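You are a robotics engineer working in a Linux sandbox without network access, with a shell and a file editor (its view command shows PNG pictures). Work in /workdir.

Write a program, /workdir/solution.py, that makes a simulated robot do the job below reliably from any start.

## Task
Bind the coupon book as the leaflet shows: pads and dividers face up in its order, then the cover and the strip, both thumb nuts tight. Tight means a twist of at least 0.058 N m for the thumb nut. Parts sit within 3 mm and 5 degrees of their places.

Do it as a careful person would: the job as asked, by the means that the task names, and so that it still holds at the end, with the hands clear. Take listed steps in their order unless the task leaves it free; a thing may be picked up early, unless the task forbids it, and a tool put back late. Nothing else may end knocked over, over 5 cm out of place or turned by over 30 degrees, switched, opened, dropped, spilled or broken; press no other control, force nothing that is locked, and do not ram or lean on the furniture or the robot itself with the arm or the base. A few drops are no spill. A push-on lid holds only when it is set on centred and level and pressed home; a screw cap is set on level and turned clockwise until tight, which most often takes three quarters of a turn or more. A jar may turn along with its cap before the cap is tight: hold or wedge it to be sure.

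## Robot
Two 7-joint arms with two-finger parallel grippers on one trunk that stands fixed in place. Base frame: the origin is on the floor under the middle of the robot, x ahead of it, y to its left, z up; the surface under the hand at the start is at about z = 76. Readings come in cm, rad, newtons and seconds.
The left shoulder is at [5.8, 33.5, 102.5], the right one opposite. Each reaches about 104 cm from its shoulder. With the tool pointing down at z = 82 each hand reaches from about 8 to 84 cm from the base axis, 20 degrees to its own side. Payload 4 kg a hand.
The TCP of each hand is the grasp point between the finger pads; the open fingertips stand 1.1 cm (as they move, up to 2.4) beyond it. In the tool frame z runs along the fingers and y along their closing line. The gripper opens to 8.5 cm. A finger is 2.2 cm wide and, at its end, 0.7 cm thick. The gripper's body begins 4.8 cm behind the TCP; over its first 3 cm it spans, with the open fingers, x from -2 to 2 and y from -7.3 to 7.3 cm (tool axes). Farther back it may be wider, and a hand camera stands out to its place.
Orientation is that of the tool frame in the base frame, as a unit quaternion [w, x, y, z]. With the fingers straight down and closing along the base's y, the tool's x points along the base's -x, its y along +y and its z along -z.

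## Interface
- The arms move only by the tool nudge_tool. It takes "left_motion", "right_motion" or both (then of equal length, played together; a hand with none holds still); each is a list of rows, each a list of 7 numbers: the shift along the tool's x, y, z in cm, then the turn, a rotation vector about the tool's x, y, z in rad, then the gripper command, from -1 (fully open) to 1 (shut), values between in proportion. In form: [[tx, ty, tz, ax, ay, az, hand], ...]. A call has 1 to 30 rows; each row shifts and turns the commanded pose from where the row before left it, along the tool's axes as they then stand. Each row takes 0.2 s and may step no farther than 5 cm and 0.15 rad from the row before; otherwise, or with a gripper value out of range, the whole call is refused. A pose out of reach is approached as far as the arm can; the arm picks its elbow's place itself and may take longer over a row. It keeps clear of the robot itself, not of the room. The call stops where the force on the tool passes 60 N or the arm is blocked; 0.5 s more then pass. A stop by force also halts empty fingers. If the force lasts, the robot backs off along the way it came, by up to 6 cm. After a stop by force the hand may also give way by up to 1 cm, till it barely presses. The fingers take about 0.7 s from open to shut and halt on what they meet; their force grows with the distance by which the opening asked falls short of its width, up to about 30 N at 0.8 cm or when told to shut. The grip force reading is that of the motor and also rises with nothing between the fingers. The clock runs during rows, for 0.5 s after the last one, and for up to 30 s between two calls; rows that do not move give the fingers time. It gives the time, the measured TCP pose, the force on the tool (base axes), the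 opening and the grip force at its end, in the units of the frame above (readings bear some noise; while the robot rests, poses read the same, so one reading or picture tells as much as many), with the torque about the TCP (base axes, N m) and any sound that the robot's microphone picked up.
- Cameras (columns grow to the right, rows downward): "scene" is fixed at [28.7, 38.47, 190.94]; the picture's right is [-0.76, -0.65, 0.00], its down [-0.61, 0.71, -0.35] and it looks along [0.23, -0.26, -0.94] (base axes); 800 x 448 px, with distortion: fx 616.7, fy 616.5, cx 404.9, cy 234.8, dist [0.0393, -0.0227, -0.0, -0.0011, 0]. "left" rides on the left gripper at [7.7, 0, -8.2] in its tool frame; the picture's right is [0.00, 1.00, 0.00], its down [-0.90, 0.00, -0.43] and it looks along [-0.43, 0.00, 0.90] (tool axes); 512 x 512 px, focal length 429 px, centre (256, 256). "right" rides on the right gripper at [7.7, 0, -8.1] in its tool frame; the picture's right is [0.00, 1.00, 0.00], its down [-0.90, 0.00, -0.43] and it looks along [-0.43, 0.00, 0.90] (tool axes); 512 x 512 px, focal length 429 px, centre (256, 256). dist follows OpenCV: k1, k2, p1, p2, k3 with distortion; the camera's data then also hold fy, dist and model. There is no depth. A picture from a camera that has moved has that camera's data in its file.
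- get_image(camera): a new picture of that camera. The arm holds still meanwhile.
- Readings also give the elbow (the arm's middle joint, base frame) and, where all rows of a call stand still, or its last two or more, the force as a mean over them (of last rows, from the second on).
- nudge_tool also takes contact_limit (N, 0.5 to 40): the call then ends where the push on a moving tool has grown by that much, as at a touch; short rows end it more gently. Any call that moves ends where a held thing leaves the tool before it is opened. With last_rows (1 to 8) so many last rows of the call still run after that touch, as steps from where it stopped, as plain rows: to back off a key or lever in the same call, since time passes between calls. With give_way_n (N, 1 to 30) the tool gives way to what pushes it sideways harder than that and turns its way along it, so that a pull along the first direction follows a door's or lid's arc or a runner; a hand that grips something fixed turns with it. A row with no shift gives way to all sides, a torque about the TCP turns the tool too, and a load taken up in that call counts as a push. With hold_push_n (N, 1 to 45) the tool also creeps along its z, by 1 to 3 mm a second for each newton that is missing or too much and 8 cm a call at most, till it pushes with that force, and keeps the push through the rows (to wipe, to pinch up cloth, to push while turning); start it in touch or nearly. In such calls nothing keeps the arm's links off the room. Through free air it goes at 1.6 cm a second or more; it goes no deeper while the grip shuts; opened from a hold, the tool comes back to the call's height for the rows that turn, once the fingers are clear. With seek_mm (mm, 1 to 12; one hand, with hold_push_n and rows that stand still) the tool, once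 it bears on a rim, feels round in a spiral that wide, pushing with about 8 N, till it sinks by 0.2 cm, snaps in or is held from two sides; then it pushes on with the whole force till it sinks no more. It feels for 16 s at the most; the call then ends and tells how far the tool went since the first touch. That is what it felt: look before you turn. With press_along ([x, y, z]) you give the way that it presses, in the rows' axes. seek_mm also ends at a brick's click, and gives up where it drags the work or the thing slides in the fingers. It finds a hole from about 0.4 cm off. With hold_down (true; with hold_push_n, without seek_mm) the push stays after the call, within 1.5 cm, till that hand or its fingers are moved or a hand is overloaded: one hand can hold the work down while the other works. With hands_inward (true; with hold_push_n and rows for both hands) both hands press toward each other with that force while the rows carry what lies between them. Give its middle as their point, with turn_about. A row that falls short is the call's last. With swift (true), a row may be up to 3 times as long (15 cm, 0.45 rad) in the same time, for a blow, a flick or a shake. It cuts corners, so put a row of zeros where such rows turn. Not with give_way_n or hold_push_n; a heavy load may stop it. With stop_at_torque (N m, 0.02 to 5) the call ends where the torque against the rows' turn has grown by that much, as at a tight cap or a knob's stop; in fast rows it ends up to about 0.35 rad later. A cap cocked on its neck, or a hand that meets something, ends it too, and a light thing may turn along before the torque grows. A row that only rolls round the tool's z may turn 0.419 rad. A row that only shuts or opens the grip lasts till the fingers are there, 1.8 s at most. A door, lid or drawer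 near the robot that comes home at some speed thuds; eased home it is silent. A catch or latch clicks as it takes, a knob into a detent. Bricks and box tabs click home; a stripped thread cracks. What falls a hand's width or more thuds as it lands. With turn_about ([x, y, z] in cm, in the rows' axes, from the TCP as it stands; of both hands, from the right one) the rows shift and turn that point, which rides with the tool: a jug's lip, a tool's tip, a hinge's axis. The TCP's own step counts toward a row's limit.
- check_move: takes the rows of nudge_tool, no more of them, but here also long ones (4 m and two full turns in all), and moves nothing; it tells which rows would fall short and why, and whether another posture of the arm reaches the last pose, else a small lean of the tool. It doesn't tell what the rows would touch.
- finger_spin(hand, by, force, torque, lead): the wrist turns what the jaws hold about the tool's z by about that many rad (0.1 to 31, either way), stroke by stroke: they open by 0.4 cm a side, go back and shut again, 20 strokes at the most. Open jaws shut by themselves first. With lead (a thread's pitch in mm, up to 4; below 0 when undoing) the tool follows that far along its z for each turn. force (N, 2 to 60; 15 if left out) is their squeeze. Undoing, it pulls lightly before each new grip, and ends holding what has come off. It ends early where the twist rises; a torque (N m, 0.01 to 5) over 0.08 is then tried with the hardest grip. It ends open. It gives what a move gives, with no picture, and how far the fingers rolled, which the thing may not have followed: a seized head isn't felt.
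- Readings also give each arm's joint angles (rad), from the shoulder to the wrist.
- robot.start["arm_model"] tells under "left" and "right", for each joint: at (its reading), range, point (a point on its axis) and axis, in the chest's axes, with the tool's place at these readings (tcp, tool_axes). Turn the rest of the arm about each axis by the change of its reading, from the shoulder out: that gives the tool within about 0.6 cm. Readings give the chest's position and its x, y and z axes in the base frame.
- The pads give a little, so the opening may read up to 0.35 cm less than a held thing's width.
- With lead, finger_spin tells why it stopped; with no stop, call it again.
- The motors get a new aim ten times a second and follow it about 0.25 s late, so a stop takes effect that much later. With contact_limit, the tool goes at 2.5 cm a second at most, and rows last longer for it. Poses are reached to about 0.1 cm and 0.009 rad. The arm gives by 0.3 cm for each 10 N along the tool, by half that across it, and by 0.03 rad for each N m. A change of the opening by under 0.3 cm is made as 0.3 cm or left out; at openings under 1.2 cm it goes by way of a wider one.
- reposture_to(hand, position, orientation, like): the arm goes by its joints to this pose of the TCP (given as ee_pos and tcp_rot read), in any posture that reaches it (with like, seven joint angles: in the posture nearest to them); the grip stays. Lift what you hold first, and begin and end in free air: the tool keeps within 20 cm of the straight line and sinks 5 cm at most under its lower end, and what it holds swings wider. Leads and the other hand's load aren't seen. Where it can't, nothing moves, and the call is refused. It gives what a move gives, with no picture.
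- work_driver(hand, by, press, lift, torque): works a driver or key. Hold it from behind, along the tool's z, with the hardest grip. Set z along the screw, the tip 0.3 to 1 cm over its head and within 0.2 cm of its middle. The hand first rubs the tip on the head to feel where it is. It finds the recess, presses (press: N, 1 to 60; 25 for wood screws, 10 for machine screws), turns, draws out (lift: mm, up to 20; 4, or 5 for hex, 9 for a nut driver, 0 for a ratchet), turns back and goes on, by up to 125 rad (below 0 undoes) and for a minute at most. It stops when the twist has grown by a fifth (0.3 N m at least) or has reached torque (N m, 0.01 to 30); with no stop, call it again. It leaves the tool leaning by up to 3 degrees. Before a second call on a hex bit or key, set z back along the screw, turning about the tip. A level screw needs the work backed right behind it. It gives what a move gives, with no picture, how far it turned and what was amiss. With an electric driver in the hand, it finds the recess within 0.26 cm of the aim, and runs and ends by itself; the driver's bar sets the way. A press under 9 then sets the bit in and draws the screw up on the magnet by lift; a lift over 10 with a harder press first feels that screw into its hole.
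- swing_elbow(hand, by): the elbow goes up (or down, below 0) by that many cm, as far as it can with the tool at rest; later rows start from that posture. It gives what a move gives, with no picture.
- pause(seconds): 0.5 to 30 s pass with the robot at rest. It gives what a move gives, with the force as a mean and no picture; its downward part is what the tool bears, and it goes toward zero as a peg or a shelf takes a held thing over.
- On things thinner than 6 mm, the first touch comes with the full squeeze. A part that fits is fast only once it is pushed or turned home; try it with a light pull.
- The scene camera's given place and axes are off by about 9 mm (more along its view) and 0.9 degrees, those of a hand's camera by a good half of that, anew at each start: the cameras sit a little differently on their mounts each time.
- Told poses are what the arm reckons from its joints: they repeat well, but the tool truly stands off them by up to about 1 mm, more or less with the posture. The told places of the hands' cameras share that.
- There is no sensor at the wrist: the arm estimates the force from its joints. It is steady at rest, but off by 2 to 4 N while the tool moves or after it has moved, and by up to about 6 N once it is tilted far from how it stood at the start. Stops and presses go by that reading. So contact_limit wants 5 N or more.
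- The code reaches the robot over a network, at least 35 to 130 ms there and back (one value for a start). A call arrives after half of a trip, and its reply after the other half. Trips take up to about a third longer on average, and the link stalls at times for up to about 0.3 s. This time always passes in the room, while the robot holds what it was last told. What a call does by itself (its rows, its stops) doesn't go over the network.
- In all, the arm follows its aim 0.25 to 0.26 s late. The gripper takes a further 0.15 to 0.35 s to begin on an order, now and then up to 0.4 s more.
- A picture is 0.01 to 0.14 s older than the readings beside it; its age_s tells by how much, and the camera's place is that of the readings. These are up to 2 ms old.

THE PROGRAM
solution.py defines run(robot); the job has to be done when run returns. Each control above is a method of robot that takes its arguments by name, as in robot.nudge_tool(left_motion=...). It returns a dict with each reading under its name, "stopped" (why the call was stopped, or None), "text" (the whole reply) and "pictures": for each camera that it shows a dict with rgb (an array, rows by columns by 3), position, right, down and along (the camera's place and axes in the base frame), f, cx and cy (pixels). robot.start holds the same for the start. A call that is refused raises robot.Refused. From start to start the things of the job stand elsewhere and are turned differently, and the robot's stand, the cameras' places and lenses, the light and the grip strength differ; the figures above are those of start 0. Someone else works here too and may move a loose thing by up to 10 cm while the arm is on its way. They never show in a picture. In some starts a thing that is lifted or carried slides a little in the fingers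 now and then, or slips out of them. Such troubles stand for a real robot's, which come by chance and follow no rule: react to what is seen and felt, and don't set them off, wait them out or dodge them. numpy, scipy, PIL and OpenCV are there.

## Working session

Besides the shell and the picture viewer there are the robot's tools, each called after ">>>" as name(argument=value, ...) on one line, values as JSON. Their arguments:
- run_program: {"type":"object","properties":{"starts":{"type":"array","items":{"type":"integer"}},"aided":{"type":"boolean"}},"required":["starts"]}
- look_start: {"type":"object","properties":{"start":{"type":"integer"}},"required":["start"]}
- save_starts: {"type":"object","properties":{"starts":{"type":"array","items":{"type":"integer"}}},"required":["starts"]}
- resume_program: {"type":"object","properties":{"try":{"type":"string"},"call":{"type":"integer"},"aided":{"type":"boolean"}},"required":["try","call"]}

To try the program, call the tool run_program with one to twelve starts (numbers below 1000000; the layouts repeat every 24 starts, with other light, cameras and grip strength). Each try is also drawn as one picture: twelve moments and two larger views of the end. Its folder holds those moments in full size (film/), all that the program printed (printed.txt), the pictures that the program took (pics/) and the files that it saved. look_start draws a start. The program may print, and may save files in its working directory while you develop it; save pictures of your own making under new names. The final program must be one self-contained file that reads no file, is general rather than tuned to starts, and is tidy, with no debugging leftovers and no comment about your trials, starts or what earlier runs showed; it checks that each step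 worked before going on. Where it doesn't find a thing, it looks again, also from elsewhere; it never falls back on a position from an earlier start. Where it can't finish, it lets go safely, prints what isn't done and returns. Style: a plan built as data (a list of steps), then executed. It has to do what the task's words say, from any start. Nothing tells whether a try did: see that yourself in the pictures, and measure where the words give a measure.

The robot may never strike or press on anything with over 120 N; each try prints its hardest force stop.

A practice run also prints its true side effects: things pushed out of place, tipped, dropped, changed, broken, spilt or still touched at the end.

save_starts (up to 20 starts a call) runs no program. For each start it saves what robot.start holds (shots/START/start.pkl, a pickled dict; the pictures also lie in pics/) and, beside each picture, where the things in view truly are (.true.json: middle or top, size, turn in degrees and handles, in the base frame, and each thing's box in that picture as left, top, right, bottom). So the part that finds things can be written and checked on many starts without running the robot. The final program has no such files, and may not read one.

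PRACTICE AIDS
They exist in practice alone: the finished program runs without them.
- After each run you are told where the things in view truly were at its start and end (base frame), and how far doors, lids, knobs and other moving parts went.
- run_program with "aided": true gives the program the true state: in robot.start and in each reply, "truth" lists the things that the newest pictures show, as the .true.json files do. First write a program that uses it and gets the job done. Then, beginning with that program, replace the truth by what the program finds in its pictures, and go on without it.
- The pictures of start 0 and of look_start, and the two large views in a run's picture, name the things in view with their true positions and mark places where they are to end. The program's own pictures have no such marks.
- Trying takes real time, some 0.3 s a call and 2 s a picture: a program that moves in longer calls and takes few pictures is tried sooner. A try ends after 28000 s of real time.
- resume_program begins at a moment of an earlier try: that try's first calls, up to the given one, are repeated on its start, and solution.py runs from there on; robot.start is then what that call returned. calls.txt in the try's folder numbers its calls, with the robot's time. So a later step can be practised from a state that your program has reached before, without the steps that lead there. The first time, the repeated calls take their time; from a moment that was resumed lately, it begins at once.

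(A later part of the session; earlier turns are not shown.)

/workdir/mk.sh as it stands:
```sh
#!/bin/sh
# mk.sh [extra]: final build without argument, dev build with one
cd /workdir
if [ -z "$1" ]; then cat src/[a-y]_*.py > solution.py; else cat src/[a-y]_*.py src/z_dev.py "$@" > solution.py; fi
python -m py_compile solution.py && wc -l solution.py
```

```bash
cd /workdir; cat src/e_scout.py src/f_plan.py
```

```text
# ---------------------------------------------------------------- looking for things

class Scout:
    """Finds the board, the parts and the nuts, and keeps the desk up to date."""

    SWEEP = (-29, -13, 3, 19, 35)
    CALIBRATION = [(9, -3, 28, 75, 18), (0, 0, 19, 90, 0), (-3, -4, 22, 25, 0), (0, 0, 22, -45, 0), (2, 3, 19, 45, 12)]

    def __init__(self, rig, desk, pilot):
        self.rig, self.desk, self.pilot = rig, desk, pilot

    def find_board(self):
        pictures = self.rig.robot.start["pictures"]
        views = [View(pictures["scene"])] + [View(pictures[arm.name], arm) for arm in self.rig.arms]
        for look_again in (False, True):
            if look_again:
                views = [self.pilot.look_at(arm, arm.shoulder * (0, side, 0) + (45, 0, BOARD_TOP), 48, 0)
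                         for arm in self.rig.arms for side in (0.3, 1.3)]
                self.pilot.rest(self.rig.arms[1])
                views.append(View(self.rig.robot.get_image(camera="scene")["pictures"]["scene"]))
            top = shift(50, 0, BOARD_TOP + RAIL_HEIGHT + 0.4)
            self.desk.board = board_around([card for view in views for card in holed_cards(view, top, 100, 200)], views)
            if self.desk.board is not None:
                return
        raise Trouble("the board is nowhere to be seen")

    def watcher(self, targets):
        """The arm that has these places nearest, of those with a calibrated camera if there are any."""
        return min(self.rig.arms, key=lambda arm: (not arm.calibrated, np.linalg.norm(targets - arm.shoulder, axis=-1).max()))

    def sweep(self, spin=0):
        """Views from above, from one end of the board to the other."""
        board = self.desk.board
        targets = apply(board, [(x, 0, 0) for x in self.SWEEP])
        return [self.pilot.look_at(self.watcher(targets), target, 35, heading(board) + 180 + spin, 25) for target in targets]

    def survey(self):
        desk = self.desk
        views = self.sweep()
        desk.board = find_board(views, desk.board, (6, 6), 0.25)[0]
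        self.sort_cards(views)
        if len(desk.places) < 4:
            raise Trouble("too few of the parts are in sight")
        self.calibrate(views[0].arm, views)
        self.straighten_board(views)
        for part in PARTS:
            if not self.settle(part, views) and not self.recognise(part, views, (RAIL_HEIGHT,), ON_BOARD):
                self.search(part)
        self.note_rails()
        desk.nuts = self.nuts_in(views)

    def sort_cards(self, views):
        """Finds all that has a pad's outline and tells the cards apart by their colours."""
        sample_card, groups = LAYERS[0], []
        plane = self.desk.board @ shift(z=RAIL_HEIGHT + 0.4)
        for view in views:
            for rough in find_rectangles(view, plane, BOARD_LENGTH + 8, BOARD_WIDTH + 8, sample_card, range(0, 180, 4))[:9]:
                found = fit(lambda eye: rim(sample_card, eye), rough, [view], (2, 2, 1, 1e-4, 1e-4, 0.3), NARROW)
                if found.good(0.8, 0.75):
                    near = [group for group in groups if gap(group[0][0], found.pose)[0] < 2.5]
                    (near[0].append if near else lambda sighting: groups.append([sighting]))((found.pose, view))
        options = [[[card_pose(card, (placed, placed @ turn("z", 180)), view) for placed, view in group]
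                    for group in groups] for card in CARDS]
        costs = np.array([[np.mean([cost for cost, _ in sightings]) for sightings in row] for row in options])
        for row, column in zip(*linear_sum_assignment(np.minimum(costs, 0.5).reshape(len(CARDS), -1))):
            if costs[row, column] < 0.5:
                self.desk.places[CARDS[row]] = min(options[row][column], key=lambda option: option[0])[1]

    def straighten_board(self, views):
        edge = Part("board", BOARD_LENGTH, BOARD_WIDTH, 0.0, None)
        headings = [wrap(2 * (heading(placed) - heading(self.desk.board))) / 2 for placed in self.desk.places.values()]
        rough = find_board(views, self.desk.board @ turn("z", np.clip(np.median(headings), -4, 4)), (2, 2), 0.2)[0]
        self.desk.board = fit(lambda eye: rim(edge, eye), rough, views, (1, 1, 0.01, 1e-4, 1e-4, 0.01), NARROW).pose

    def note_rails(self):
        """A pair of rails runs across the board under each column of raised parts."""
        board, columns = self.desk.board, []
        for placed in self.desk.places.values():
            x, _, z = apply(invert(board), placed[:3, 3])
            if z > RAIL_HEIGHT / 2 and all(abs(x - other) > RAIL_GAUGE for other in columns):
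                columns.append(x)
        self.desk.rails = [board @ shift(x + side * RAIL_GAUGE / 2) for x in columns for side in (-1, 1)]

    def spot(self, part, placed, views, radius, leeway):
        """The part's fit in these views, if it lies within radius of this place."""
        shape = self.desk.shape(part)
        sight = [judge(shape, placed, [view]).in_sight for view in views]
        if max(sight) < 0.5:
            return None
        rough = likely_places(part, views[np.argmax(sight)], placed, (radius, radius), (-3, 0, 3), 0.15)
        views = [view for view, share in zip(views, sight) if share > 0.3]
        fits = [fit(shape, start, views, leeway, NARROW) for start in [placed] + [pair[0] for pair in rough[:3]]]
        best = max(fits, key=lambda found: found.support)
        return best if best.good(0.62) and gap(best.pose, placed)[0] < radius else None

    def settle(self, part, views):
        """Puts a part that was seen roughly on the board or on the rails, whichever fits; tells whether one does."""
        rough = self.desk.places.pop(part, None)
        fits = [self.spot(part, shift(z=BOARD_TOP + height - rough[2, 3]) @ level(rough), views, 2.5, ON_BOARD)
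                for height in (0, RAIL_HEIGHT) if rough is not None]
        if any(fits):
            self.desk.places[part] = max(filter(None, fits), key=lambda found: found.support).pose
        return any(fits)

    def calibrate(self, arm, views=()):
        """Finds how the hand's camera really sits, from views of the same parts from several sides."""
        desk = self.desk
        middle = desk.places.get(BACK, desk.board)
        middle = desk.board @ shift(*apply(invert(desk.board), middle[:3, 3]))
        ahead = bearing(middle[:3, 3] - arm.shoulder)
        views = [*views] + [self.pilot.look_at(arm, apply(middle, (x, y, 0)), distance, ahead + spin, tilt)
                            for x, y, distance, spin, tilt in self.CALIBRATION]
        self.adjust(arm, views, 2.5, 0.6)
        for part in list(desk.places):
            rough = desk.places[part]
            if not self.rig.other(arm).calibrated and not self.settle(part, views):
                desk.places[part] = rough
        self.adjust(arm, views, 0.8, 0.05)
        arm.calibrated = True

    def adjust(self, arm, views, radius, height_leeway):
        """Fits the camera's mount and the parts' places to all views at once."""
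        desk = self.desk
        fits = [(part, view, self.spot(part, placed, [view], radius, FLAT)) for view in views for part, placed in desk.places.items()]
        matches = [(part, Match(view, desk.shape(part), found.pose, 0)) for part, view, found in fits if found and found.good(0.7)]
        if len({id(match.view) for _, match in matches}) < 4:
            raise Trouble(f"the {arm.name} camera sees too little to be calibrated")
        parts = list(dict.fromkeys(part for part, _ in matches))
        heights = {part: shift(z=nearest_rest(desk.places[part][2, 3]) - desk.places[part][2, 3]) for part in parts}

        def places(x):
            return {part: heights[part] @ desk.places[part] @ twist(six) for part, six in zip(parts, x[6:].reshape(-1, 6))}

        def misses(x):
            placed, mount = places(x), arm.mount @ twist(x[:6])
            return np.concatenate([match.misses(placed[part], match.view.tool @ mount) for part, match in matches])

        leeway = np.r_[MOUNT_LEEWAY, np.tile((2, 2, height_leeway, 1e-4, 1e-4, 0.1), len(parts))]
        x = np.zeros(len(leeway))
        for scale in (30, 8, 2, 1):
            x = gauss_newton(lambda x: misses(x) / scale, x, leeway)
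        if np.median(np.abs(misses(x))) > 1.2:
            raise Trouble(f"the {arm.name} camera's views don't agree")
        arm.mount_error = twist(x[:6])
        if not self.rig.other(arm).calibrated:
            desk.places.update(places(x))

    def recognise(self, part, views, heights, leeway):
        """Finds the part wherever it lies in these views, at about one of these heights; tells whether it did."""
        desk, shape, fits = self.desk, self.desk.shape(part), []
        for view, height in product(views, heights):
            reach = BOARD_LENGTH / 2, BOARD_WIDTH / 2 + 4
            for pair in likely_places(part, view, desk.board @ shift(z=height), reach, range(0, 180, 4), 0.25)[:10]:
                cost, placed = card_pose(part, pair, view)
                if cost < 0.5:
                    fits.append(fit(shape, placed, views, leeway, WIDE))
        others = [(other, placed) for other, placed in desk.places.items() if other is not part and other is not BACK]
        rated = [(found.support - discord(part, found.pose, views), found.pose) for found in fits if found.good(0.6, 0.6)
                 and not any(gap(found.pose, placed)[0] < 1.5 and discord(other, found.pose, views) < discord(part, found.pose, views)
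                             for other, placed in others)]
        merit, placed = max(rated, key=lambda pair: pair[0], default=(0, None))
        if merit > 0.42:
            desk.places[part] = placed
        return merit > 0.42

    def glances(self, last):
        """Pairs of views from two sides: round the last place of a thing first, then all over the board."""
        board = self.desk.board
        spots = [(*apply(invert(board), last[:3, 3])[:2], 0)] if last is not None else []
        for target in apply(board, spots + [(x, 0, 0) for x in sorted(self.SWEEP, key=abs)]):
            arm = self.watcher(target)
            ahead = bearing(target - arm.shoulder)
            yield [self.pilot.look_at(arm, target, distance, ahead + spin, tilt) for distance, spin, tilt in ((33, 80, 25), (27, 10, 0))]

    def search(self, part):
        desk = self.desk
        top = stack_height(desk.stacked)
        heights = (0,) if part is BACK else (0, RAIL_HEIGHT, 1.6, (top + POST_HEIGHT) / 2, top)
        for views in self.glances(desk.places.get(part)):
            if self.recognise(part, views, heights, ON_BOARD if part is BACK else FREE):
                desk.astray.discard(part)
                return
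        raise Trouble(f"the {part.name} is nowhere to be seen")

    def follow_book(self, view):
        """Fits the book anew; tells whether it is still about where it was."""
        found = fit(self.desk.shape(BACK), self.desk.book, [view], ON_BOARD, NARROW)
        if found.good(0.6, 0.35):
            self.desk.places[BACK] = found.pose
        return found.good(0.6, 0.35)

    def nuts_in(self, views):
        """The loose nuts that stand in these views, the surest first."""
        desk, spots, nuts = self.desk, [], []
        for view in views:
            found = find_brass_spots(view, desk.board, BOARD_LENGTH, BOARD_WIDTH)
            spots += [(spot, view) for spot in found if desk.owner(spot[:3, 3], 0.4) is None][:6]
        wanted = len(SIDES) - len(desk.nuts_on)
        for aside in ((0, 0), (0.6, 0), (-0.6, 0), (0, 0.6), (0, -0.6)):
            fits = [fit(nut_shape, spot @ shift(*aside), [view], UPRIGHT, NARROW) for spot, view in spots]
            fits = [fit(nut_shape, found.pose, views, UPRIGHT, NARROW[1:]) for found in fits if found.good(0.5)]
            for found in sorted(fits, key=lambda found: -found.support):
                if found.good(0.65) and all(gap(found.pose, nut)[0] > NUT_RADIUS for nut in nuts):
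                    nuts.append(found.pose)
            if len(nuts) >= wanted:
                break
        return nuts[:wanted]

    def search_nut(self, last):
        for views in self.glances(last):
            found = self.nuts_in(views)
            if found:
                self.desk.nuts = found + [nut for nut in self.desk.nuts if all(gap(nut, new)[0] > NUT_RADIUS for new in found)]
                return
        raise Trouble("a thumb nut is nowhere to be seen")


def nearest_rest(height):
    """The board's top or the rails', whichever is nearer."""
    return BOARD_TOP + RAIL_HEIGHT * (height > BOARD_TOP + RAIL_HEIGHT / 2)


def card_pose(part, options, view):
    """Of the ways round that the part may lie in an outline, the one that fits best, and how badly it does."""
    def cost(placed):
        evidence = judge(part_shape(part), placed, [view]).support if part is BACK else hole_contrast(part, placed, [view])
        return discord(part, placed, [view]) + 0.2 * (1 - min(evidence, 1))
    return min(((cost(placed), placed) for placed in options), key=lambda option: option[0])


# ---------------------------------------------------------------- choosing grasps
# A hold is the tool's pose in the frame of the thing that it holds.

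APPROACH = 8.0
CARD_PLAY, NUT_PLAY, SQUEEZE = 1.0, 1.5, 0.9
HOVER, NUT_ENTRY = POST_HEIGHT + 1.6, POST_HEIGHT - 0.4
NUT_GRIP_HEIGHT = 0.3


@dataclass
class Grasp:
    arm: Arm
    hold: np.ndarray
    width: float
    play: float
    source: np.ndarray
    spin: float = 0.0

    @property
    def opening(self):
        return self.width + self.play


def fingertips(width, outer=True):
    """The corners of both fingertips round a thing of this width, in the tool frame."""
    return grid((-1.1, 1.1), np.array([-1, 1]) * (width / 2 + 0.7 * outer), (fingertip(width),))


def overhang(hold, width):
    """How far the fingertips reach below the underside of what they hold."""
    return max(-apply(hold, np.vstack([fingertips(width), fingertips(width, False)]))[:, 2].min(), 0)


def aimed(orientation, width, placed, tips_at, through):
    """The hold with the higher fingertip at tips_at, or as low as the board allows, whose axis meets a point.

    Also returns the height of that fingertip in the thing's frame.
    """
    higher = apply(orientation, fingertips(width, False))[:, 2].reshape(2, 2).min(0).max()
    for _ in range(2):
        z = tips_at - higher
        axis = orientation[:3, 2]
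        hold = shift(*(np.array(through) + axis * (z - through[2]) / axis[2])) @ orientation
        lowest = apply(placed @ hold, np.vstack([fingertips(width), fingertips(width, False)]))[:, 2].min()
        tips_at += max(BOARD_TOP + 0.1 - lowest, 0) / placed[2, 2]
    return hold, z + higher


def card_options():
    """Ways to take a flat part across its width, with what speaks against each."""
    for side, offset, tilt, roll, skew, deep in product(
            (180, 0), (0, 0.7, -0.7, 2.5, -2.5, 4.5, -4.5), (0, 12, -12, 24, -24, 35, -35, 45, -45),
            (0, 4, -4, 7, -7, 10, -10), (0, 10, -10), (True, False)):
        toward_camera = offset * np.cos(np.radians(side)) > 1
        cost = (0.05 * abs(tilt) + 0.3 * abs(roll) + 0.3 * abs(offset) + 0.4 * abs(skew) + 1.5 * toward_camera
                + 0.3 * (side == 0) + 2 * (not deep))
        yield cost, (side, offset, tilt, roll, skew, deep)


def nut_options():
    for yaw, tilt, offset in product(range(0, 360, 10), (0, 15, -15, 30, -30), (0, 0.5, -0.5)):
        yield 0.08 * abs(tilt) + 4 * abs(offset), (yaw, tilt, offset)


def hover_place(book, hold, height):
    """Where a thing waits in front of the posts so that the camera sees both it and them."""
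    return book @ shift(-2.5 * np.sign(hold[0, 0]), -4.0, height)


def cheapest_first(options, rate):
    """Yields plans by cost; each option has a cost of its own, and rate lists its plans with what they add."""
    plans = []
    for cost, option in sorted(options, key=lambda pair: pair[0]):
        while plans and plans[0][0] <= cost:
            yield plans.pop(0)[1]
        plans = sorted(plans + [(cost + extra, plan) for extra, plan in rate(*option)], key=lambda pair: pair[0])
    yield from (plan for _, plan in plans)


class Planner:
    """Chooses how the hands take, put and hold things."""

    def __init__(self, rig, desk):
        self.rig, self.desk = rig, desk

    def strain(self, arm, tools):
        """What speaks against the arm at these poses; infinite if it can't get there."""
        spare = min(arm.reach_to_spare(tool) for tool in tools)
        if not arm.calibrated or spare < 0.3 or not all(arm.reaches(tool, bend=12) for tool in tools):
            return np.inf
        return (0.3 * max(2.5 - spare, 0) + 0.02 * max(max(abs(arm.winding(tool)) for tool in tools) - 90, 0)
                + 0.05 * max(25 - min(arm.wrist_bend(tool) for tool in tools), 0) + 0.7 * arm.is_resting())

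    def crowding(self, tool, width, play, boxes):
        """What speaks against the hand's coming in to this pose; infinite if it would touch something."""
        way_in = [tool @ shift(z=-back) for back in (0, 0.5, 1, 2, 3.5, 5.5, APPROACH)]
        spots = [apply(tool, hand_points(width))] + [apply(step, hand_points(width + play)) for step in way_in]
        room = distances(np.vstack(spots), boxes).min()
        posts = apply(invert(tool), [self.desk.post(side, POST_HEIGHT)[:3, 3] for side in SIDES])
        under_palm = (posts[:, 2] < -4.2) & (np.abs(posts[:, 0]) < 2.7) & (np.abs(posts[:, 1]) < 7.5)
        if room < 0.04 or under_palm.any() or np.vstack(spots)[:, 2].min() < BOARD_TOP + 0.04:
            return np.inf
        return 5 * max(0.6 - room, 0)

    def card_grasps(self, part):
        desk, placed = self.desk, self.desk.places[part]
        boxes = desk.obstacles(but=part)

        def rate(side, offset, tilt, roll, skew, deep):
            orientation = turn("x", roll) @ turn("z", side) @ FLIP @ turn("y", tilt)
            tips_at = -0.3 - abs(tilt) / 150 + abs(roll) / 40 if deep else 0.06
            hold, tips_at = aimed(orientation, part.width, placed, tips_at, (offset, 0, part.thick / 2))
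            source = placed @ shift(offset) @ turn("z", skew) @ shift(-offset)
            pick = source @ hold
            put = desk.seat(part) @ shift(z=overhang(hold, part.width) + 0.1) @ hold
            tools = [pick, pick @ shift(z=-APPROACH), put, desk.book @ shift(0, BACK.hole_y - part.hole_y, HOVER) @ hold,
                     hover_place(desk.book, hold, HOVER) @ hold]
            strains = {arm: self.strain(arm, tools) for arm in self.rig.arms}
            if tips_at > part.thick - 0.03 or min(strains.values()) == np.inf:
                return []
            cost = 20 * max(tips_at - part.thick + min(part.thick + 0.1, 0.45), 0)
            cost += self.crowding(pick, part.width, CARD_PLAY, boxes)
            cost += self.crowding(put, part.width, CARD_PLAY, boxes) if cost < np.inf else 0
            return [(cost + strain, Grasp(arm, hold, part.width, CARD_PLAY, source))
                    for arm, strain in strains.items() if cost + strain < np.inf]

        return cheapest_first(card_options(), rate)

    def nut_grasps(self, nut, side):
        desk, width = self.desk, 2 * NUT_RADIUS
        boxes = desk.obstacles(but=nut)

        def rate(yaw, tilt, offset):
            source = nut @ turn("z", yaw)
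            hold, _ = aimed(FLIP @ turn("y", tilt), width, source, NUT_GRIP_HEIGHT - abs(tilt) / 200, (offset, 0, 0.6))
            pick, plans = source @ hold, []
            for arm in self.rig.arms:
                cost = self.strain(arm, [pick, pick @ shift(z=-APPROACH)])
                cost += self.crowding(pick, width, NUT_PLAY, boxes) if cost < np.inf else 0
                for spin in range(0, 360, 30) if cost < np.inf else ():
                    put = desk.post(side, NUT_ENTRY) @ turn("z", spin) @ hold
                    tools = [put, shift(z=3) @ put, desk.post(side, HOVER) @ shift(0, -2.5) @ turn("z", spin) @ hold]
                    inward = 0.5 * (1 + side * np.cos(np.radians(spin)))
                    swing = abs(arm.winding(put) - arm.winding(pick)) / 100
                    total = cost + self.strain(arm, tools) + inward + swing
                    if total < np.inf and clearance(tools, hand_points(width + NUT_PLAY), desk.backdrop()).min() > 1.5:
                        plans.append((total, Grasp(arm, hold, width, NUT_PLAY, source, spin)))
            return sorted(plans, key=lambda pair: pair[0])[:1]

        return cheapest_first(nut_options(), rate)

    def wrench_pose(self, arm, side, winding):
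        """The upright tool round the nut on a post, its fingertips just over the strip."""
        height = stack_height(self.desk.stacked) + 0.25 + fingertip(2 * NUT_RADIUS)
        position = self.desk.post(side, height)[:3, 3]
        return shift(*position) @ turn("z", bearing(position - arm.shoulder) + winding) @ FLIP

    def pressing_poses(self, side):
        """For a nut: the arm that turns it, and poses in which the other one holds the book down, the roomiest first."""
        desk, top = self.desk, stack_height(self.desk.stacked[:-1])
        boxes, points = desk.obstacles(), hand_points(0)

        def rate(turner, y, azimuth, tilt, camera):
            holder, wrench = self.rig.other(turner), self.wrench_pose(turner, side, 0)
            orientation = turn("z", azimuth) @ turn("y", tilt) @ turn("z", camera) @ FLIP
            heel = apply(orientation, (0, 0, fingertip(0)) + np.array([0, 0.7, 0]) * -np.sign(orientation[2, 1]))
            tool = desk.book @ shift(*np.array([-side * 5.0, y, top + 0.4]) - heel) @ orientation
            if not (turner.calibrated and turner.reaches(wrench, 0.1, 12) and holder.reaches(tool, 1) and holder.reaches(shift(z=5) @ tool, 1)):
                return []
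            if clearance([tool], points, boxes)[0] < 0.05:
                return []
            local = apply(tool, points) - wrench[:3, 3]
            swept = np.interp(local[:, 2], (0, 2.7, 4.8, 7, 11.5, 13), (2.4, 4.7, 7.3, 10.5, 10.5, 4.8))
            hands_apart = (np.linalg.norm(local[:, :2], axis=1) - swept).min()
            arms_apart = np.linalg.norm(holder.skeleton(tool)[:, None] - turner.skeleton(wrench), axis=2).min() - 11
            cost = (20 / max(hands_apart, 0.1) + 20 / max(arms_apart, 0.1) + 0.5 * max(2 - turner.reach_to_spare(wrench), 0)
                    + 0.05 * max(50 - holder.wrist_bend(tool), 0) + 0.02 * max(abs(holder.winding(tool)) - 90, 0))
            return [(cost, (turner, tool))]

        options = product(self.rig.arms, (-1.6,), range(0, 360, 15), (45, 55, 63), (90, -90))
        return cheapest_first([(0, option) for option in options], rate)
```

```bash
cd /workdir; cat src/g_bind.py src/y_run.py src/z_dev.py mkres.py; cat tmp/t_plan.py; ls runs tmp
```

```text
# ---------------------------------------------------------------- binding

class Lost(Trouble):
    """The thing has left the fingers."""


class Binder:
    """The steps of the job."""

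    TRIAL_OFFSETS = ((0, 0), (0, 0), (0, 0.1), (0, -0.1), (0.1, 0), (-0.1, 0), (0, 0))
    IN_HAND = (1.5, 0.1, 0.5, 0.06, 0.2, 0.02)

    def __init__(self, robot):
        self.rig, self.desk = Rig(robot), Desk()
        self.pilot = Pilot(self.rig, self.desk)
        self.scout = Scout(self.rig, self.desk, self.pilot)
        self.planner = Planner(self.rig, self.desk)
        self.held = None

    def survey(self):
        if self.desk.board is None:
            self.scout.find_board()
        self.scout.survey()

    def calibrate(self):
        for arm in self.rig.arms:
            if not arm.calibrated:
                self.scout.calibrate(arm)

    # Taking and carrying

    def approach(self, grasps, what):
        """Brings the open hand before the first of the grasps that it can get to."""
        for grasp in islice(grasps, 4):
            if self.pilot.go(grasp.arm, grasp.source @ grasp.hold @ shift(z=-APPROACH), grasp.opening):
                return grasp
        raise Trouble(f"neither hand can get at the {what}")

    def seize(self, grasp, points, what):
        """Goes in, shuts the fingers and makes sure that they hold the thing."""
        arm, goal = grasp.arm, grasp.source @ grasp.hold
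        arm.resume_here()
        if not (arm.line(goal @ shift(z=-2.5)) and arm.line(goal, 0.4, contact_limit=8)):
            if gap(arm.tool, goal)[0] > 0.25:
                raise Trouble(f"the fingers met something over the {what}")
        arm.grip(grasp.width - SQUEEZE)
        if not arm.holds(grasp.width):
            arm.grip(grasp.opening)
            raise Trouble(f"the fingers missed the {what}")
        hold = invert(grasp.source) @ arm.tool
        grasp.hold = shift(0, grasp.hold[1, 3] - hold[1, 3]) @ hold
        arm.load, self.held = apply(invert(grasp.hold), points), grasp

    def confirm(self, grasp, what):
        if not grasp.arm.holds(grasp.width) or "held thing left" in str(self.rig.reading["stopped"]):
            raise Lost(f"the {what} has left the fingers")

    def lift(self, grasp, height, what):
        arm = grasp.arm
        arm.resume_here()
        arm.follow([arm.within_reach(tool) for tool in between(arm.aim, shift(z=height) @ arm.aim, None, 1.0, 6)])
        self.confirm(grasp, what)

    def carry(self, grasp, place, what):
        try:
            arrived = self.pilot.go(grasp.arm, place @ grasp.hold)
        finally:
            self.confirm(grasp, what)
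        if not arrived:
            raise Trouble(f"the {what} can't be brought to the book")

    def slide(self, grasp, place, what, stride=1.0, **options):
        """Takes the held thing straight to a place; tells whether nothing stopped it."""
        arrived = grasp.arm.line(place @ grasp.hold, stride, **options)
        self.confirm(grasp, what)
        return arrived

    def let_go(self, grasp):
        grasp.arm.grip(grasp.opening)
        grasp.arm.load, self.held = np.zeros((0, 3)), None

    def back_off(self, arm, distance=APPROACH):
        arm.resume_here()
        arm.follow([arm.within_reach(tool) for tool in between(arm.aim, arm.aim @ shift(z=-distance), None, 2.0, 6)])

    def find_in_hand(self, grasp, shape, view, what):
        """Finds how the thing sits in the fingers now; returns its pose."""
        expected, best = view.tool @ invert(grasp.hold), None
        for slip, pitch in sorted(product((0, 0.5, -0.5, 1.1, -1.1), (0, 8, -8, 18, -18)), key=lambda pair: np.abs(pair) @ (10, 1)):
            pivot = grasp.hold[0, 3] + fingertip(grasp.width) * grasp.hold[0, 2]
            start = expected @ shift(pivot) @ turn("y", pitch) @ shift(slip - pivot)
            found = fit(shape, start, [view], self.IN_HAND, NARROW)
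            best = max(filter(None, (best, found)), key=lambda each: each.support)
            if best.good(0.8, 0.3):
                break
        if not best.good(0.55, 0.3):
            raise Trouble(f"the {what} can't be made out in the fingers")
        grasp.hold = invert(best.pose) @ view.tool
        grasp.arm.load = apply(invert(view.tool) @ best.pose @ invert(expected) @ view.tool, grasp.arm.load)
        return best.pose

    def put_back(self):
        """Sets down what a hand holds where it was taken from."""
        grasp = self.held
        try:
            if grasp.arm.holds(grasp.width):
                self.lift(grasp, max(BOARD_TOP + HOVER - (grasp.arm.tool @ invert(grasp.hold))[2, 3], 0), "load")
                self.carry(grasp, shift(z=3) @ grasp.source, "load")
                self.slide(grasp, shift(z=0.05) @ grasp.source, "load", 0.4, contact_limit=8)
        finally:
            self.let_go(grasp)

    def clear_hands(self):
        """Lets go safely and lifts both hands off the work."""
        try:
            if self.held:
                self.put_back()
        except Trouble as trouble:
            print(trouble)
        for arm in sorted(self.rig.arms, key=lambda arm: arm.tool[2, 2]):
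            if arm.tool[2, 3] < BOARD_TOP + 11:
                if 0.5 < arm.read("width") and arm.read("grip_force") > 6:
                    arm.grip(arm.read("width") + CARD_PLAY)
                arm.resume_here()
                arm.line(arm.within_reach(shift(z=1.5) @ arm.aim), 1.0)
                self.back_off(arm, 6)

    def withdraw(self):
        self.clear_hands()
        for arm in self.rig.arms:
            try:
                self.pilot.rest(arm)
            except Trouble as trouble:
                print(trouble)

    # Pads, dividers, cover and strip

    def lay(self, part):
        desk = self.desk
        for thing in (BACK, part):
            if thing in desk.astray or thing not in desk.places:
                self.scout.search(thing)
        if not desk.is_seated(part):
            grasp = self.pick(part)
            try:
                self.thread(part, grasp)
            except Lost:
                desk.places[part] = grasp.arm.tool @ invert(grasp.hold)
                raise
            finally:
                desk.places.setdefault(part, grasp.source)
            self.inspect(part, grasp.arm)
        desk.stacked.append(part)
        del desk.places[part]

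    def pick(self, part):
        desk = self.desk
        desk.astray.add(part)
        for _ in range(3):
            grasp, last = self.approach(self.planner.card_grasps(part), part.name), desk.places[part]
            views = [self.pilot.look(grasp.arm)]
            found = self.scout.spot(part, last, views, 2.5, SETTLED)
            if found is None or discord(part, found.pose, views) > 0.35:
                raise Trouble(f"the {part.name} is not where it was")
            desk.places[part] = found.pose
            if gap(found.pose, last)[0] < 0.4 and gap(found.pose, last)[1] < 3:
                grasp.source = found.pose @ invert(last) @ grasp.source
                self.seize(grasp, part_points(part), part.name)
                del desk.places[part]
                return grasp
        raise Trouble(f"the {part.name} won't stay put")

    def sight(self, part, grasp):
        """A view past the held part, which is masked in it; also returns where the part is."""
        view = self.pilot.look(grasp.arm)
        placed = self.find_in_hand(grasp, part_shape(part), view, part.name)
        view.hide(apply(placed, part_points(part)), 4)
        return view, placed

    def thread(self, part, grasp):
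        """Brings the held part's holes over the posts, lowers it along them and lets go."""
        desk, arm, what = self.desk, grasp.arm, part.name
        on_posts = distances(apply(grasp.source, part_points(part)), desk.book_boxes()).min() < 0.5
        self.lift(grasp, BOARD_TOP + HOVER - grasp.source[2, 3] if on_posts else 2.0, what)
        for aside in self.TRIAL_OFFSETS:
            self.carry(grasp, hover_place(desk.book, grasp.hold, HOVER), what)
            if not self.scout.follow_book(self.sight(part, grasp)[0]):
                desk.astray.add(BACK)
                raise Trouble("the book is not where it was")
            above = desk.book @ shift(*aside, POST_HEIGHT) @ shift(0, BACK.hole_y - part.hole_y)
            release = desk.seat(part) @ shift(*aside, overhang(grasp.hold, part.width) + 0.1)
            entered = shift(z=max(-0.8, release[2, 3] - above[2, 3])) @ above
            arm.resume_here()
            self.slide(grasp, shift(z=1.4) @ above, what, 1.5)
            self.slide(grasp, shift(z=0.3) @ above, what, 0.4)
            if self.slide(grasp, entered, what, 0.1, contact_limit=6):
                error = invert(entered) @ self.sight(part, grasp)[1]
                if slope(error) < 2.5 and abs(error[2, 3]) < 0.25:
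                    self.slide(grasp, release, what, 0.4, contact_limit=8)
                    self.let_go(grasp)
                    desk.places[part] = desk.seat(part)
                    return
            self.lift(grasp, HOVER - POST_HEIGHT + 0.8, what)
        raise Trouble(f"the {what} won't go on the posts")

    def inspect(self, part, arm):
        """Makes sure that the part lies flat on top of the stack."""
        desk = self.desk
        self.back_off(arm)
        view, seat = self.pilot.look(arm), desk.seat(part)
        found = fit(lambda eye: outline(part, eye), seat, [view], (0.3, 0.3, 0.3, 0.03, 0.03, 0.03), NARROW)
        below = ([BACK] + desk.stacked)[-1]
        desk.places[part] = found.pose
        if not (found.good(0.6) and desk.is_seated(part) and (part is STRIP or discord(part, seat, [view]) < discord(below, seat, [view]))):
            raise Trouble(f"the {part.name} doesn't show on top of the stack")
        desk.astray.discard(part)
        desk.stacked.append(part)
        self.scout.follow_book(view)
        desk.stacked.pop()


# ---------------------------------------------------------------- the plan

@dataclass(frozen=True)
class Step:
    what: str
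    action: str
    arguments: tuple = ()
    attempts: int = 7


PLAN = [
    Step("finding the parts", "survey", attempts=3),
    Step("calibrating the other camera", "calibrate", attempts=3),
    *[Step(f"laying the {part.name} on the posts", "lay", (part,)) for part in LAYERS],
    *[Step(f"{doing} the {name} thumb nut", action, (side,))
      for side, name in SIDES.items() for doing, action in (("setting on", "set_nut"), ("tightening", "tighten"))],
]


def perform(binder, step):
    """Does a step, anew after each trouble; tells whether it was done."""
    for _ in range(step.attempts):
        try:
            getattr(binder, step.action)(*step.arguments)
            return True
        except Trouble as trouble:
            print(f"While {step.what}: {trouble}.")
            binder.clear_hands()
    return False


def run(robot):
    binder, left = Binder(robot), list(PLAN)
    try:
        while left and perform(binder, left[0]):
            left.pop(0)
    finally:
        binder.withdraw()
        print("Not done: " + "; ".join(step.what for step in left) + "." if left else "The coupon book is bound.")

# ================================================================ DEV
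import pickle, time, traceback
np.set_printoptions(precision=2, suppress=True, linewidth=220)
_out = open("dev.txt", "w")
import builtins
say = builtins.print
def print(*a, **k):
    k.pop("file", None); builtins.print(*a, file=_out, flush=True, **k)
    if str(a[0]).startswith(("While", "Not done", "The coupon")): say(*a)
DEV = dict(log=[], tag="", truth=[], calls=0)
def dev_look(self):
    reply = self.rig.robot.get_image(camera=self.name)
    DEV["calls"] += 1
    picture = reply["pictures"][self.name]
    DEV["truth"] = reply.get("truth", [])
    who = [f.name for f in traceback.extract_stack()[:-1] if f.name not in ("look", "look_at", "<listcomp>", "<genexpr>", "dev", "<lambda>", "wrapped")][-1]
    reading = {k: v for k, v in self.rig.reading.items() if k not in ("pictures", "text", "arm_model")}
    light = {k: (cv2.imencode(".png", v)[1] if k == "rgb" else v) for k, v in picture.items()}
    B = DEV.get("binder")
    state = B and pickle.dumps(dict(board=B.desk.board, places={p.name: v for p, v in B.desk.places.items()}, rails=B.desk.rails, nuts=B.desk.nuts, stacked=len(B.desk.stacked), nuts_on=B.desk.nuts_on, astray=[p.name for p in B.desk.astray], hold=B.held and B.held.hold, errors=[a.mount_error for a in B.rig.arms], call=DEV["calls"]))
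    DEV["log"].append(dict(tag=DEV["tag"] + ":" + who, hand=self.name, picture=light, reading=reading, truth=DEV["truth"], error=self.mount_error.copy(), state=state))
    print(f"   [pic {len(DEV['log']) - 1} {who} t{self.rig.reading['time_s']}]")
    return View(picture, self)
def dev_call(self, control, **arguments):
    DEV["calls"] += 1
    try:
        self.reading = getattr(self.robot, control)(**arguments); ok = True
    except self.robot.Refused as e:
        print("   REFUSED", control, str(e)[:200]); self.reading = self.robot.pause(seconds=0.5); ok = False
    r = self.reading
    hand = "left" if "left_motion" in arguments or arguments.get("hand") == "left" else "right"
    sound = [l for l in r["text"].split("\n") if "sound" in l.lower()]
    if r["stopped"] or sound or control != "nudge_tool" or DEV.get("verbose"):
        print("   call", control, hand, len(arguments.get(hand + "_motion", [])), np.array(r[hand + "_ee_pos"]), "F", r[hand + "_wrist_force"], "w", r[hand + "_width"], r[hand + "_grip_force"], "q", np.round(r[hand + "_joint angles"], 1), "t", r["time_s"], str(r["stopped"])[:90], sound)
    return ok
Arm.look, Rig.call = dev_look, dev_call
def spy(owner, name, after):
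    inner = getattr(owner, name)
    def wrapped(*a, **k):
        result = inner(*a, **k); after(result, *a, **k); return result
    setattr(owner, name, wrapped)
def _can(ok, self, poses):
    if not ok: print("   cannot follow", self.name, self.aim[:3, 3], "->", poses[-1][:3, 3], "wind %.0f %.0f" % (self.winding(self.aim), self.winding(poses[-1])), "spare %.1f" % self.reach_to_spare(poses[-1]), np.round(self.read("joint angles"), 1))
spy(Arm, "can_follow", _can)
def _follow(ok, self, poses, *a, **k):
    if not ok and not self.rig.reading["stopped"]: print("   fell short", self.name, gap(self.tool, poses[-1]), np.round(self.read("joint angles"), 1))
spy(Arm, "follow", _follow)
def tdiff(name, P):
    for t in DEV["truth"]:
        if all(w in t["name"] for w in name.split()) and np.linalg.norm(P[:2, 3] - t["centre"][:2]) < 9:
            tab = 1.2 * ("divider" in name); T = shift(*t["centre"][:2], t["foot_top_z"][0]) @ turn("z", t["yaw"]) @ shift(-tab / 2); L = invert(T) @ P
            return f" vs truth {L[:3, 3]} yaw {heading(L):.1f} tilt {slope(P):.1f}/{t['tilt']}"
    return ""
_fit = fit
def fit(*a, **k):
    DEV["fit"] = f = _fit(*a, **k); return f
def sup(): return "support %.2f sight %.2f" % (DEV["fit"].support, DEV["fit"].in_sight)
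def _book(ok, self, view, *a):
    d = invert(DEV.get("book", self.desk.book)) @ DEV["fit"].pose; DEV["book"] = self.desk.book
    print("   book", ok, sup(), "moved", d[:2, 3], "%.2f" % heading(d), tdiff("back cover", DEV["fit"].pose))
spy(Scout, "follow_book", _book)
_fih = Binder.find_in_hand
def fih(self, grasp, shape, view, what, *a):
    before = grasp.hold
    try: P = _fih(self, grasp, shape, view, what, *a)
    finally: print("   in hand", sup())
    d = before @ invert(grasp.hold); print("      change", d[:3, 3], np.degrees(rotation_vector(d)), tdiff(what, P)); return P
Binder.find_in_hand = fih
def _appr(g, self, *a): 
    ax = g.hold[:3, 2]; print(f"   grasp {g.arm.name} x{g.hold[0,3]+ax[0]*2:.1f} s{split_lean(g.hold)[1]:.0f} t{np.degrees(np.arcsin(ax[0])):.0f} r{np.degrees(np.arcsin(ax[1])):.0f} o{overhang(g.hold, g.width):.2f}")
spy(Binder, "approach", _appr)
def _spot(f, self, part, placed, views, radius, leeway):
    if leeway is SETTLED: print("   spot", f and ("%.2f sight %.2f" % (f.support, f.in_sight), (invert(placed) @ f.pose)[:3, 3], "discord %.2f" % discord(part, f.pose, views), tdiff(part.name, f.pose)))
spy(Scout, "spot", _spot)
def _seat(ok, self, part):
    e = invert(self.seat(part)) @ self.places[part]
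    if abs(e[:2, 3]).max() < 4: print("   seated", ok, e[:3, 3], np.degrees(rotation_vector(e)), sup(), tdiff(part.name, self.places[part]))
spy(Desk, "is_seated", _seat)
def _rec(ok, self, part, *a): print("   recognise", part.name, ok, ok and (self.desk.places[part][:3, 3], tdiff(part.name, self.desk.places[part])))
spy(Scout, "recognise", _rec)
_perform = perform
def perform(binder, step):
    DEV["binder"], DEV["tag"] = binder, step.what; t0 = time.time()
    print("==", step.what, "t", binder.rig.reading["time_s"])
    ok = _perform(binder, step); print("   real %.0f s" % (time.time() - t0)); return ok
def dev_save(robot, **more):
    pickle.dump(dict(start=DEV.get("start") or dict(robot.start), log=DEV["log"], **more), open("log.pkl", "wb"))
_run = run
def run(robot):
    try: _run(robot)
    except Exception: print(traceback.format_exc()); say("CRASH", traceback.format_exc()[-300:])
    dev_save(robot)
# mkres.py run pic first_step last_step [extra.py]: builds a solution that goes on from the moment of a logged picture
import pickle,sys,base64,zlib,subprocess
run,pic,a,b=sys.argv[1],int(sys.argv[2]),int(sys.argv[3]),int(sys.argv[4])
d=pickle.load(open(f'/workdir/runs/{run}/log.pkl','rb')); l=d['log'][pic]; st=d['start']
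start={k:v for k,v in st.items() if k not in('text','truth','pictures')}; start['pictures']={h:{k:(list(v) if hasattr(v,'__len__') else v) for k,v in st['pictures'][h].items() if k!='rgb'} for h in('left','right')}
blob=base64.b64encode(zlib.compress(pickle.dumps((start,l['state'],l['reading'])))).decode()
t=l['reading']['time_s']; calls=[c.split() for c in open(f'/workdir/runs/{run}/calls.txt')]
n=[c[0] for c in calls if c[-1]=='get_image' and float(c[1])>=t-.01][0]
open('/workdir/tmp/x_res.py','w').write(f'''
import base64, zlib
START, STATE, READING = pickle.loads(zlib.decompress(base64.b64decode("{blob}"))); STATE = pickle.loads(STATE)
PLAN[:] = PLAN[{a}:{b}]
_init = Binder.__init__
def init(self, robot):
    class First: start = START
    _init(self, First); self.rig.robot = robot; self.rig.reading = robot.pause(seconds=0.5); d = self.desk; P = {{p.name: p for p in PARTS}}
    DEV["start"] = START; DEV["binder"] = self
    for arm, e in zip(self.rig.arms, STATE["errors"]): arm.mount_error, arm.calibrated, arm.opening = e, True, arm.read("width"); arm.resume_here()
    d.board, d.rails, d.nuts, d.nuts_on = STATE["board"], STATE["rails"], STATE["nuts"], STATE["nuts_on"]
    d.stacked = LAYERS[:max(STATE["stacked"], min({a} - 2, 11))]; d.astray = {{P[n] for n in STATE["astray"]}} - set(d.stacked)
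    d.places = {{P[n]: v for n, v in STATE["places"].items() if P[n] not in d.stacked}}
Binder.__init__ = init
''')
subprocess.run(['/workdir/mk.sh','tmp/x_res.py']+sys.argv[5:]); print('resume',run,'call',n)
exec(open('/workdir/dv.py').read())
UV={'green pad':(-16.5,0),'pink pad':(-16.5,-8.7),'red divider':(-16.5,-17.4),'binding strip':(0,0),'teal divider':(0,-8.7),'orange pad':(0,-17.4),'white divider':(36,0),'blue pad':(36,-8.7),'front cover':(36,-17.4),'brown divider':(52.5,0),'yellow pad':(52.5,-8.7),'back cover':(18,-4.2)}
def true_desk(s):
    st=pickle.load(open(f'/workdir/shots/{s}/start.pkl','rb')); rig=Rig(FakeRobot(st)); desk=Desk(); desk.board=B=true_board(s)
    for a in rig.arms: a.calibrated=True
    for p in PARTS: desk.places[p]=B@shift(UV[p.name][0]-18,UV[p.name][1]+9.2,0 if p is BACK else .8)
    Scout(rig,desk,None).note_rails()
    ns={tuple(t['centre'][:2]) for f in glob.glob(f'/workdir/shots/{s}/pics/*.true.json') for t in json.load(open(f))['things'] if 'nut' in t['name']}
    desk.nuts=[shift(*n,76.6) for n in ns]; return rig,desk
def show(g,P):
    h=invert(P)@g.source@g.hold; ax=h[:3,2]; return f"{g.arm.name[0]} x{h[0,3]+ax[0]*2:.1f} s{split_lean(h)[1]:.0f} t{np.degrees(np.arcsin(ax[0])):.0f} r{np.degrees(np.arcsin(ax[1])):.0f} o{overhang(g.hold,g.width):.2f}"
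if __name__=='__main__':
  for s in map(int,sys.argv[1:]):
    rig,desk=true_desk(s); pl=Planner(rig,desk); t0=time.time(); o=[]
    for p in LAYERS:
        g=list(islice(pl.card_grasps(p),1)); o.append(p.name[:3]+' '+(show(g[0],desk.places[p]) if g else 'NONE')); desk.stacked.append(p); del desk.places[p]
    print(s,'%.0fs'%(time.time()-t0),' | '.join(o)); t0=time.time(); o=[]
    for side,n in zip(SIDES,desk.nuts):
        g=list(islice(pl.nut_grasps(n,side),1)); o.append('nut '+(show(g[0],n)+f' spin{g[0].spin}' if g else 'NONE'))
        desk.nuts_on[side]=4.7
    for side in SIDES:
        for t,tool in islice(pl.pressing_poses(side),2):
            L=invert(desk.book)@tool; h=rig.other(t)
            o.append(f"{side} turner {t.name} az{bearing(-L[:3,2]):.0f} tilt{np.degrees(np.arccos(-L[2,2])):.0f} cam{bearing(L[:3,0]):.0f} bend{h.wrist_bend(tool):.0f} wind{h.winding(tool):.0f} arms{np.linalg.norm(h.skeleton(tool)[:,None]-t.skeleton(pl.wrench_pose(t,side,0)),axis=2).min():.0f}")
    print('     %.0fs'%(time.time()-t0),' | '.join(o))
runs:
003_start8
004_start8
005_start9
006_start9
007_start9
008_start9
009_start9
010_start14
011_start14
012_start14
013_start14
014_start14
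015_start14
016_start14
017_start0
017_start1
017_start10
017_start11
017_start13
017_start16
017_start18
017_start2
017_start27
017_start3
017_start6
017_start8
018_start1
018_start10
018_start18
018_start2
018_start6
018_start8
019_start1
019_start10
019_start18
019_start6
020_start14
021_start0
021_start4
021_start9
022_start9
023_start14

tmp:
a.png
aided_stack14.py
b.png
col.pkl
m0.png
m12.png
m18.png
m24.png
m6.png
o0
o1
old_head.py
t_board.py
t_col.py
t_first.py
t_n.py
t_nut.py
t_plan.py
t_show.py
t_surv.py
x_pinch.py
x_res.py
x_stack.py
x_survey.py
```

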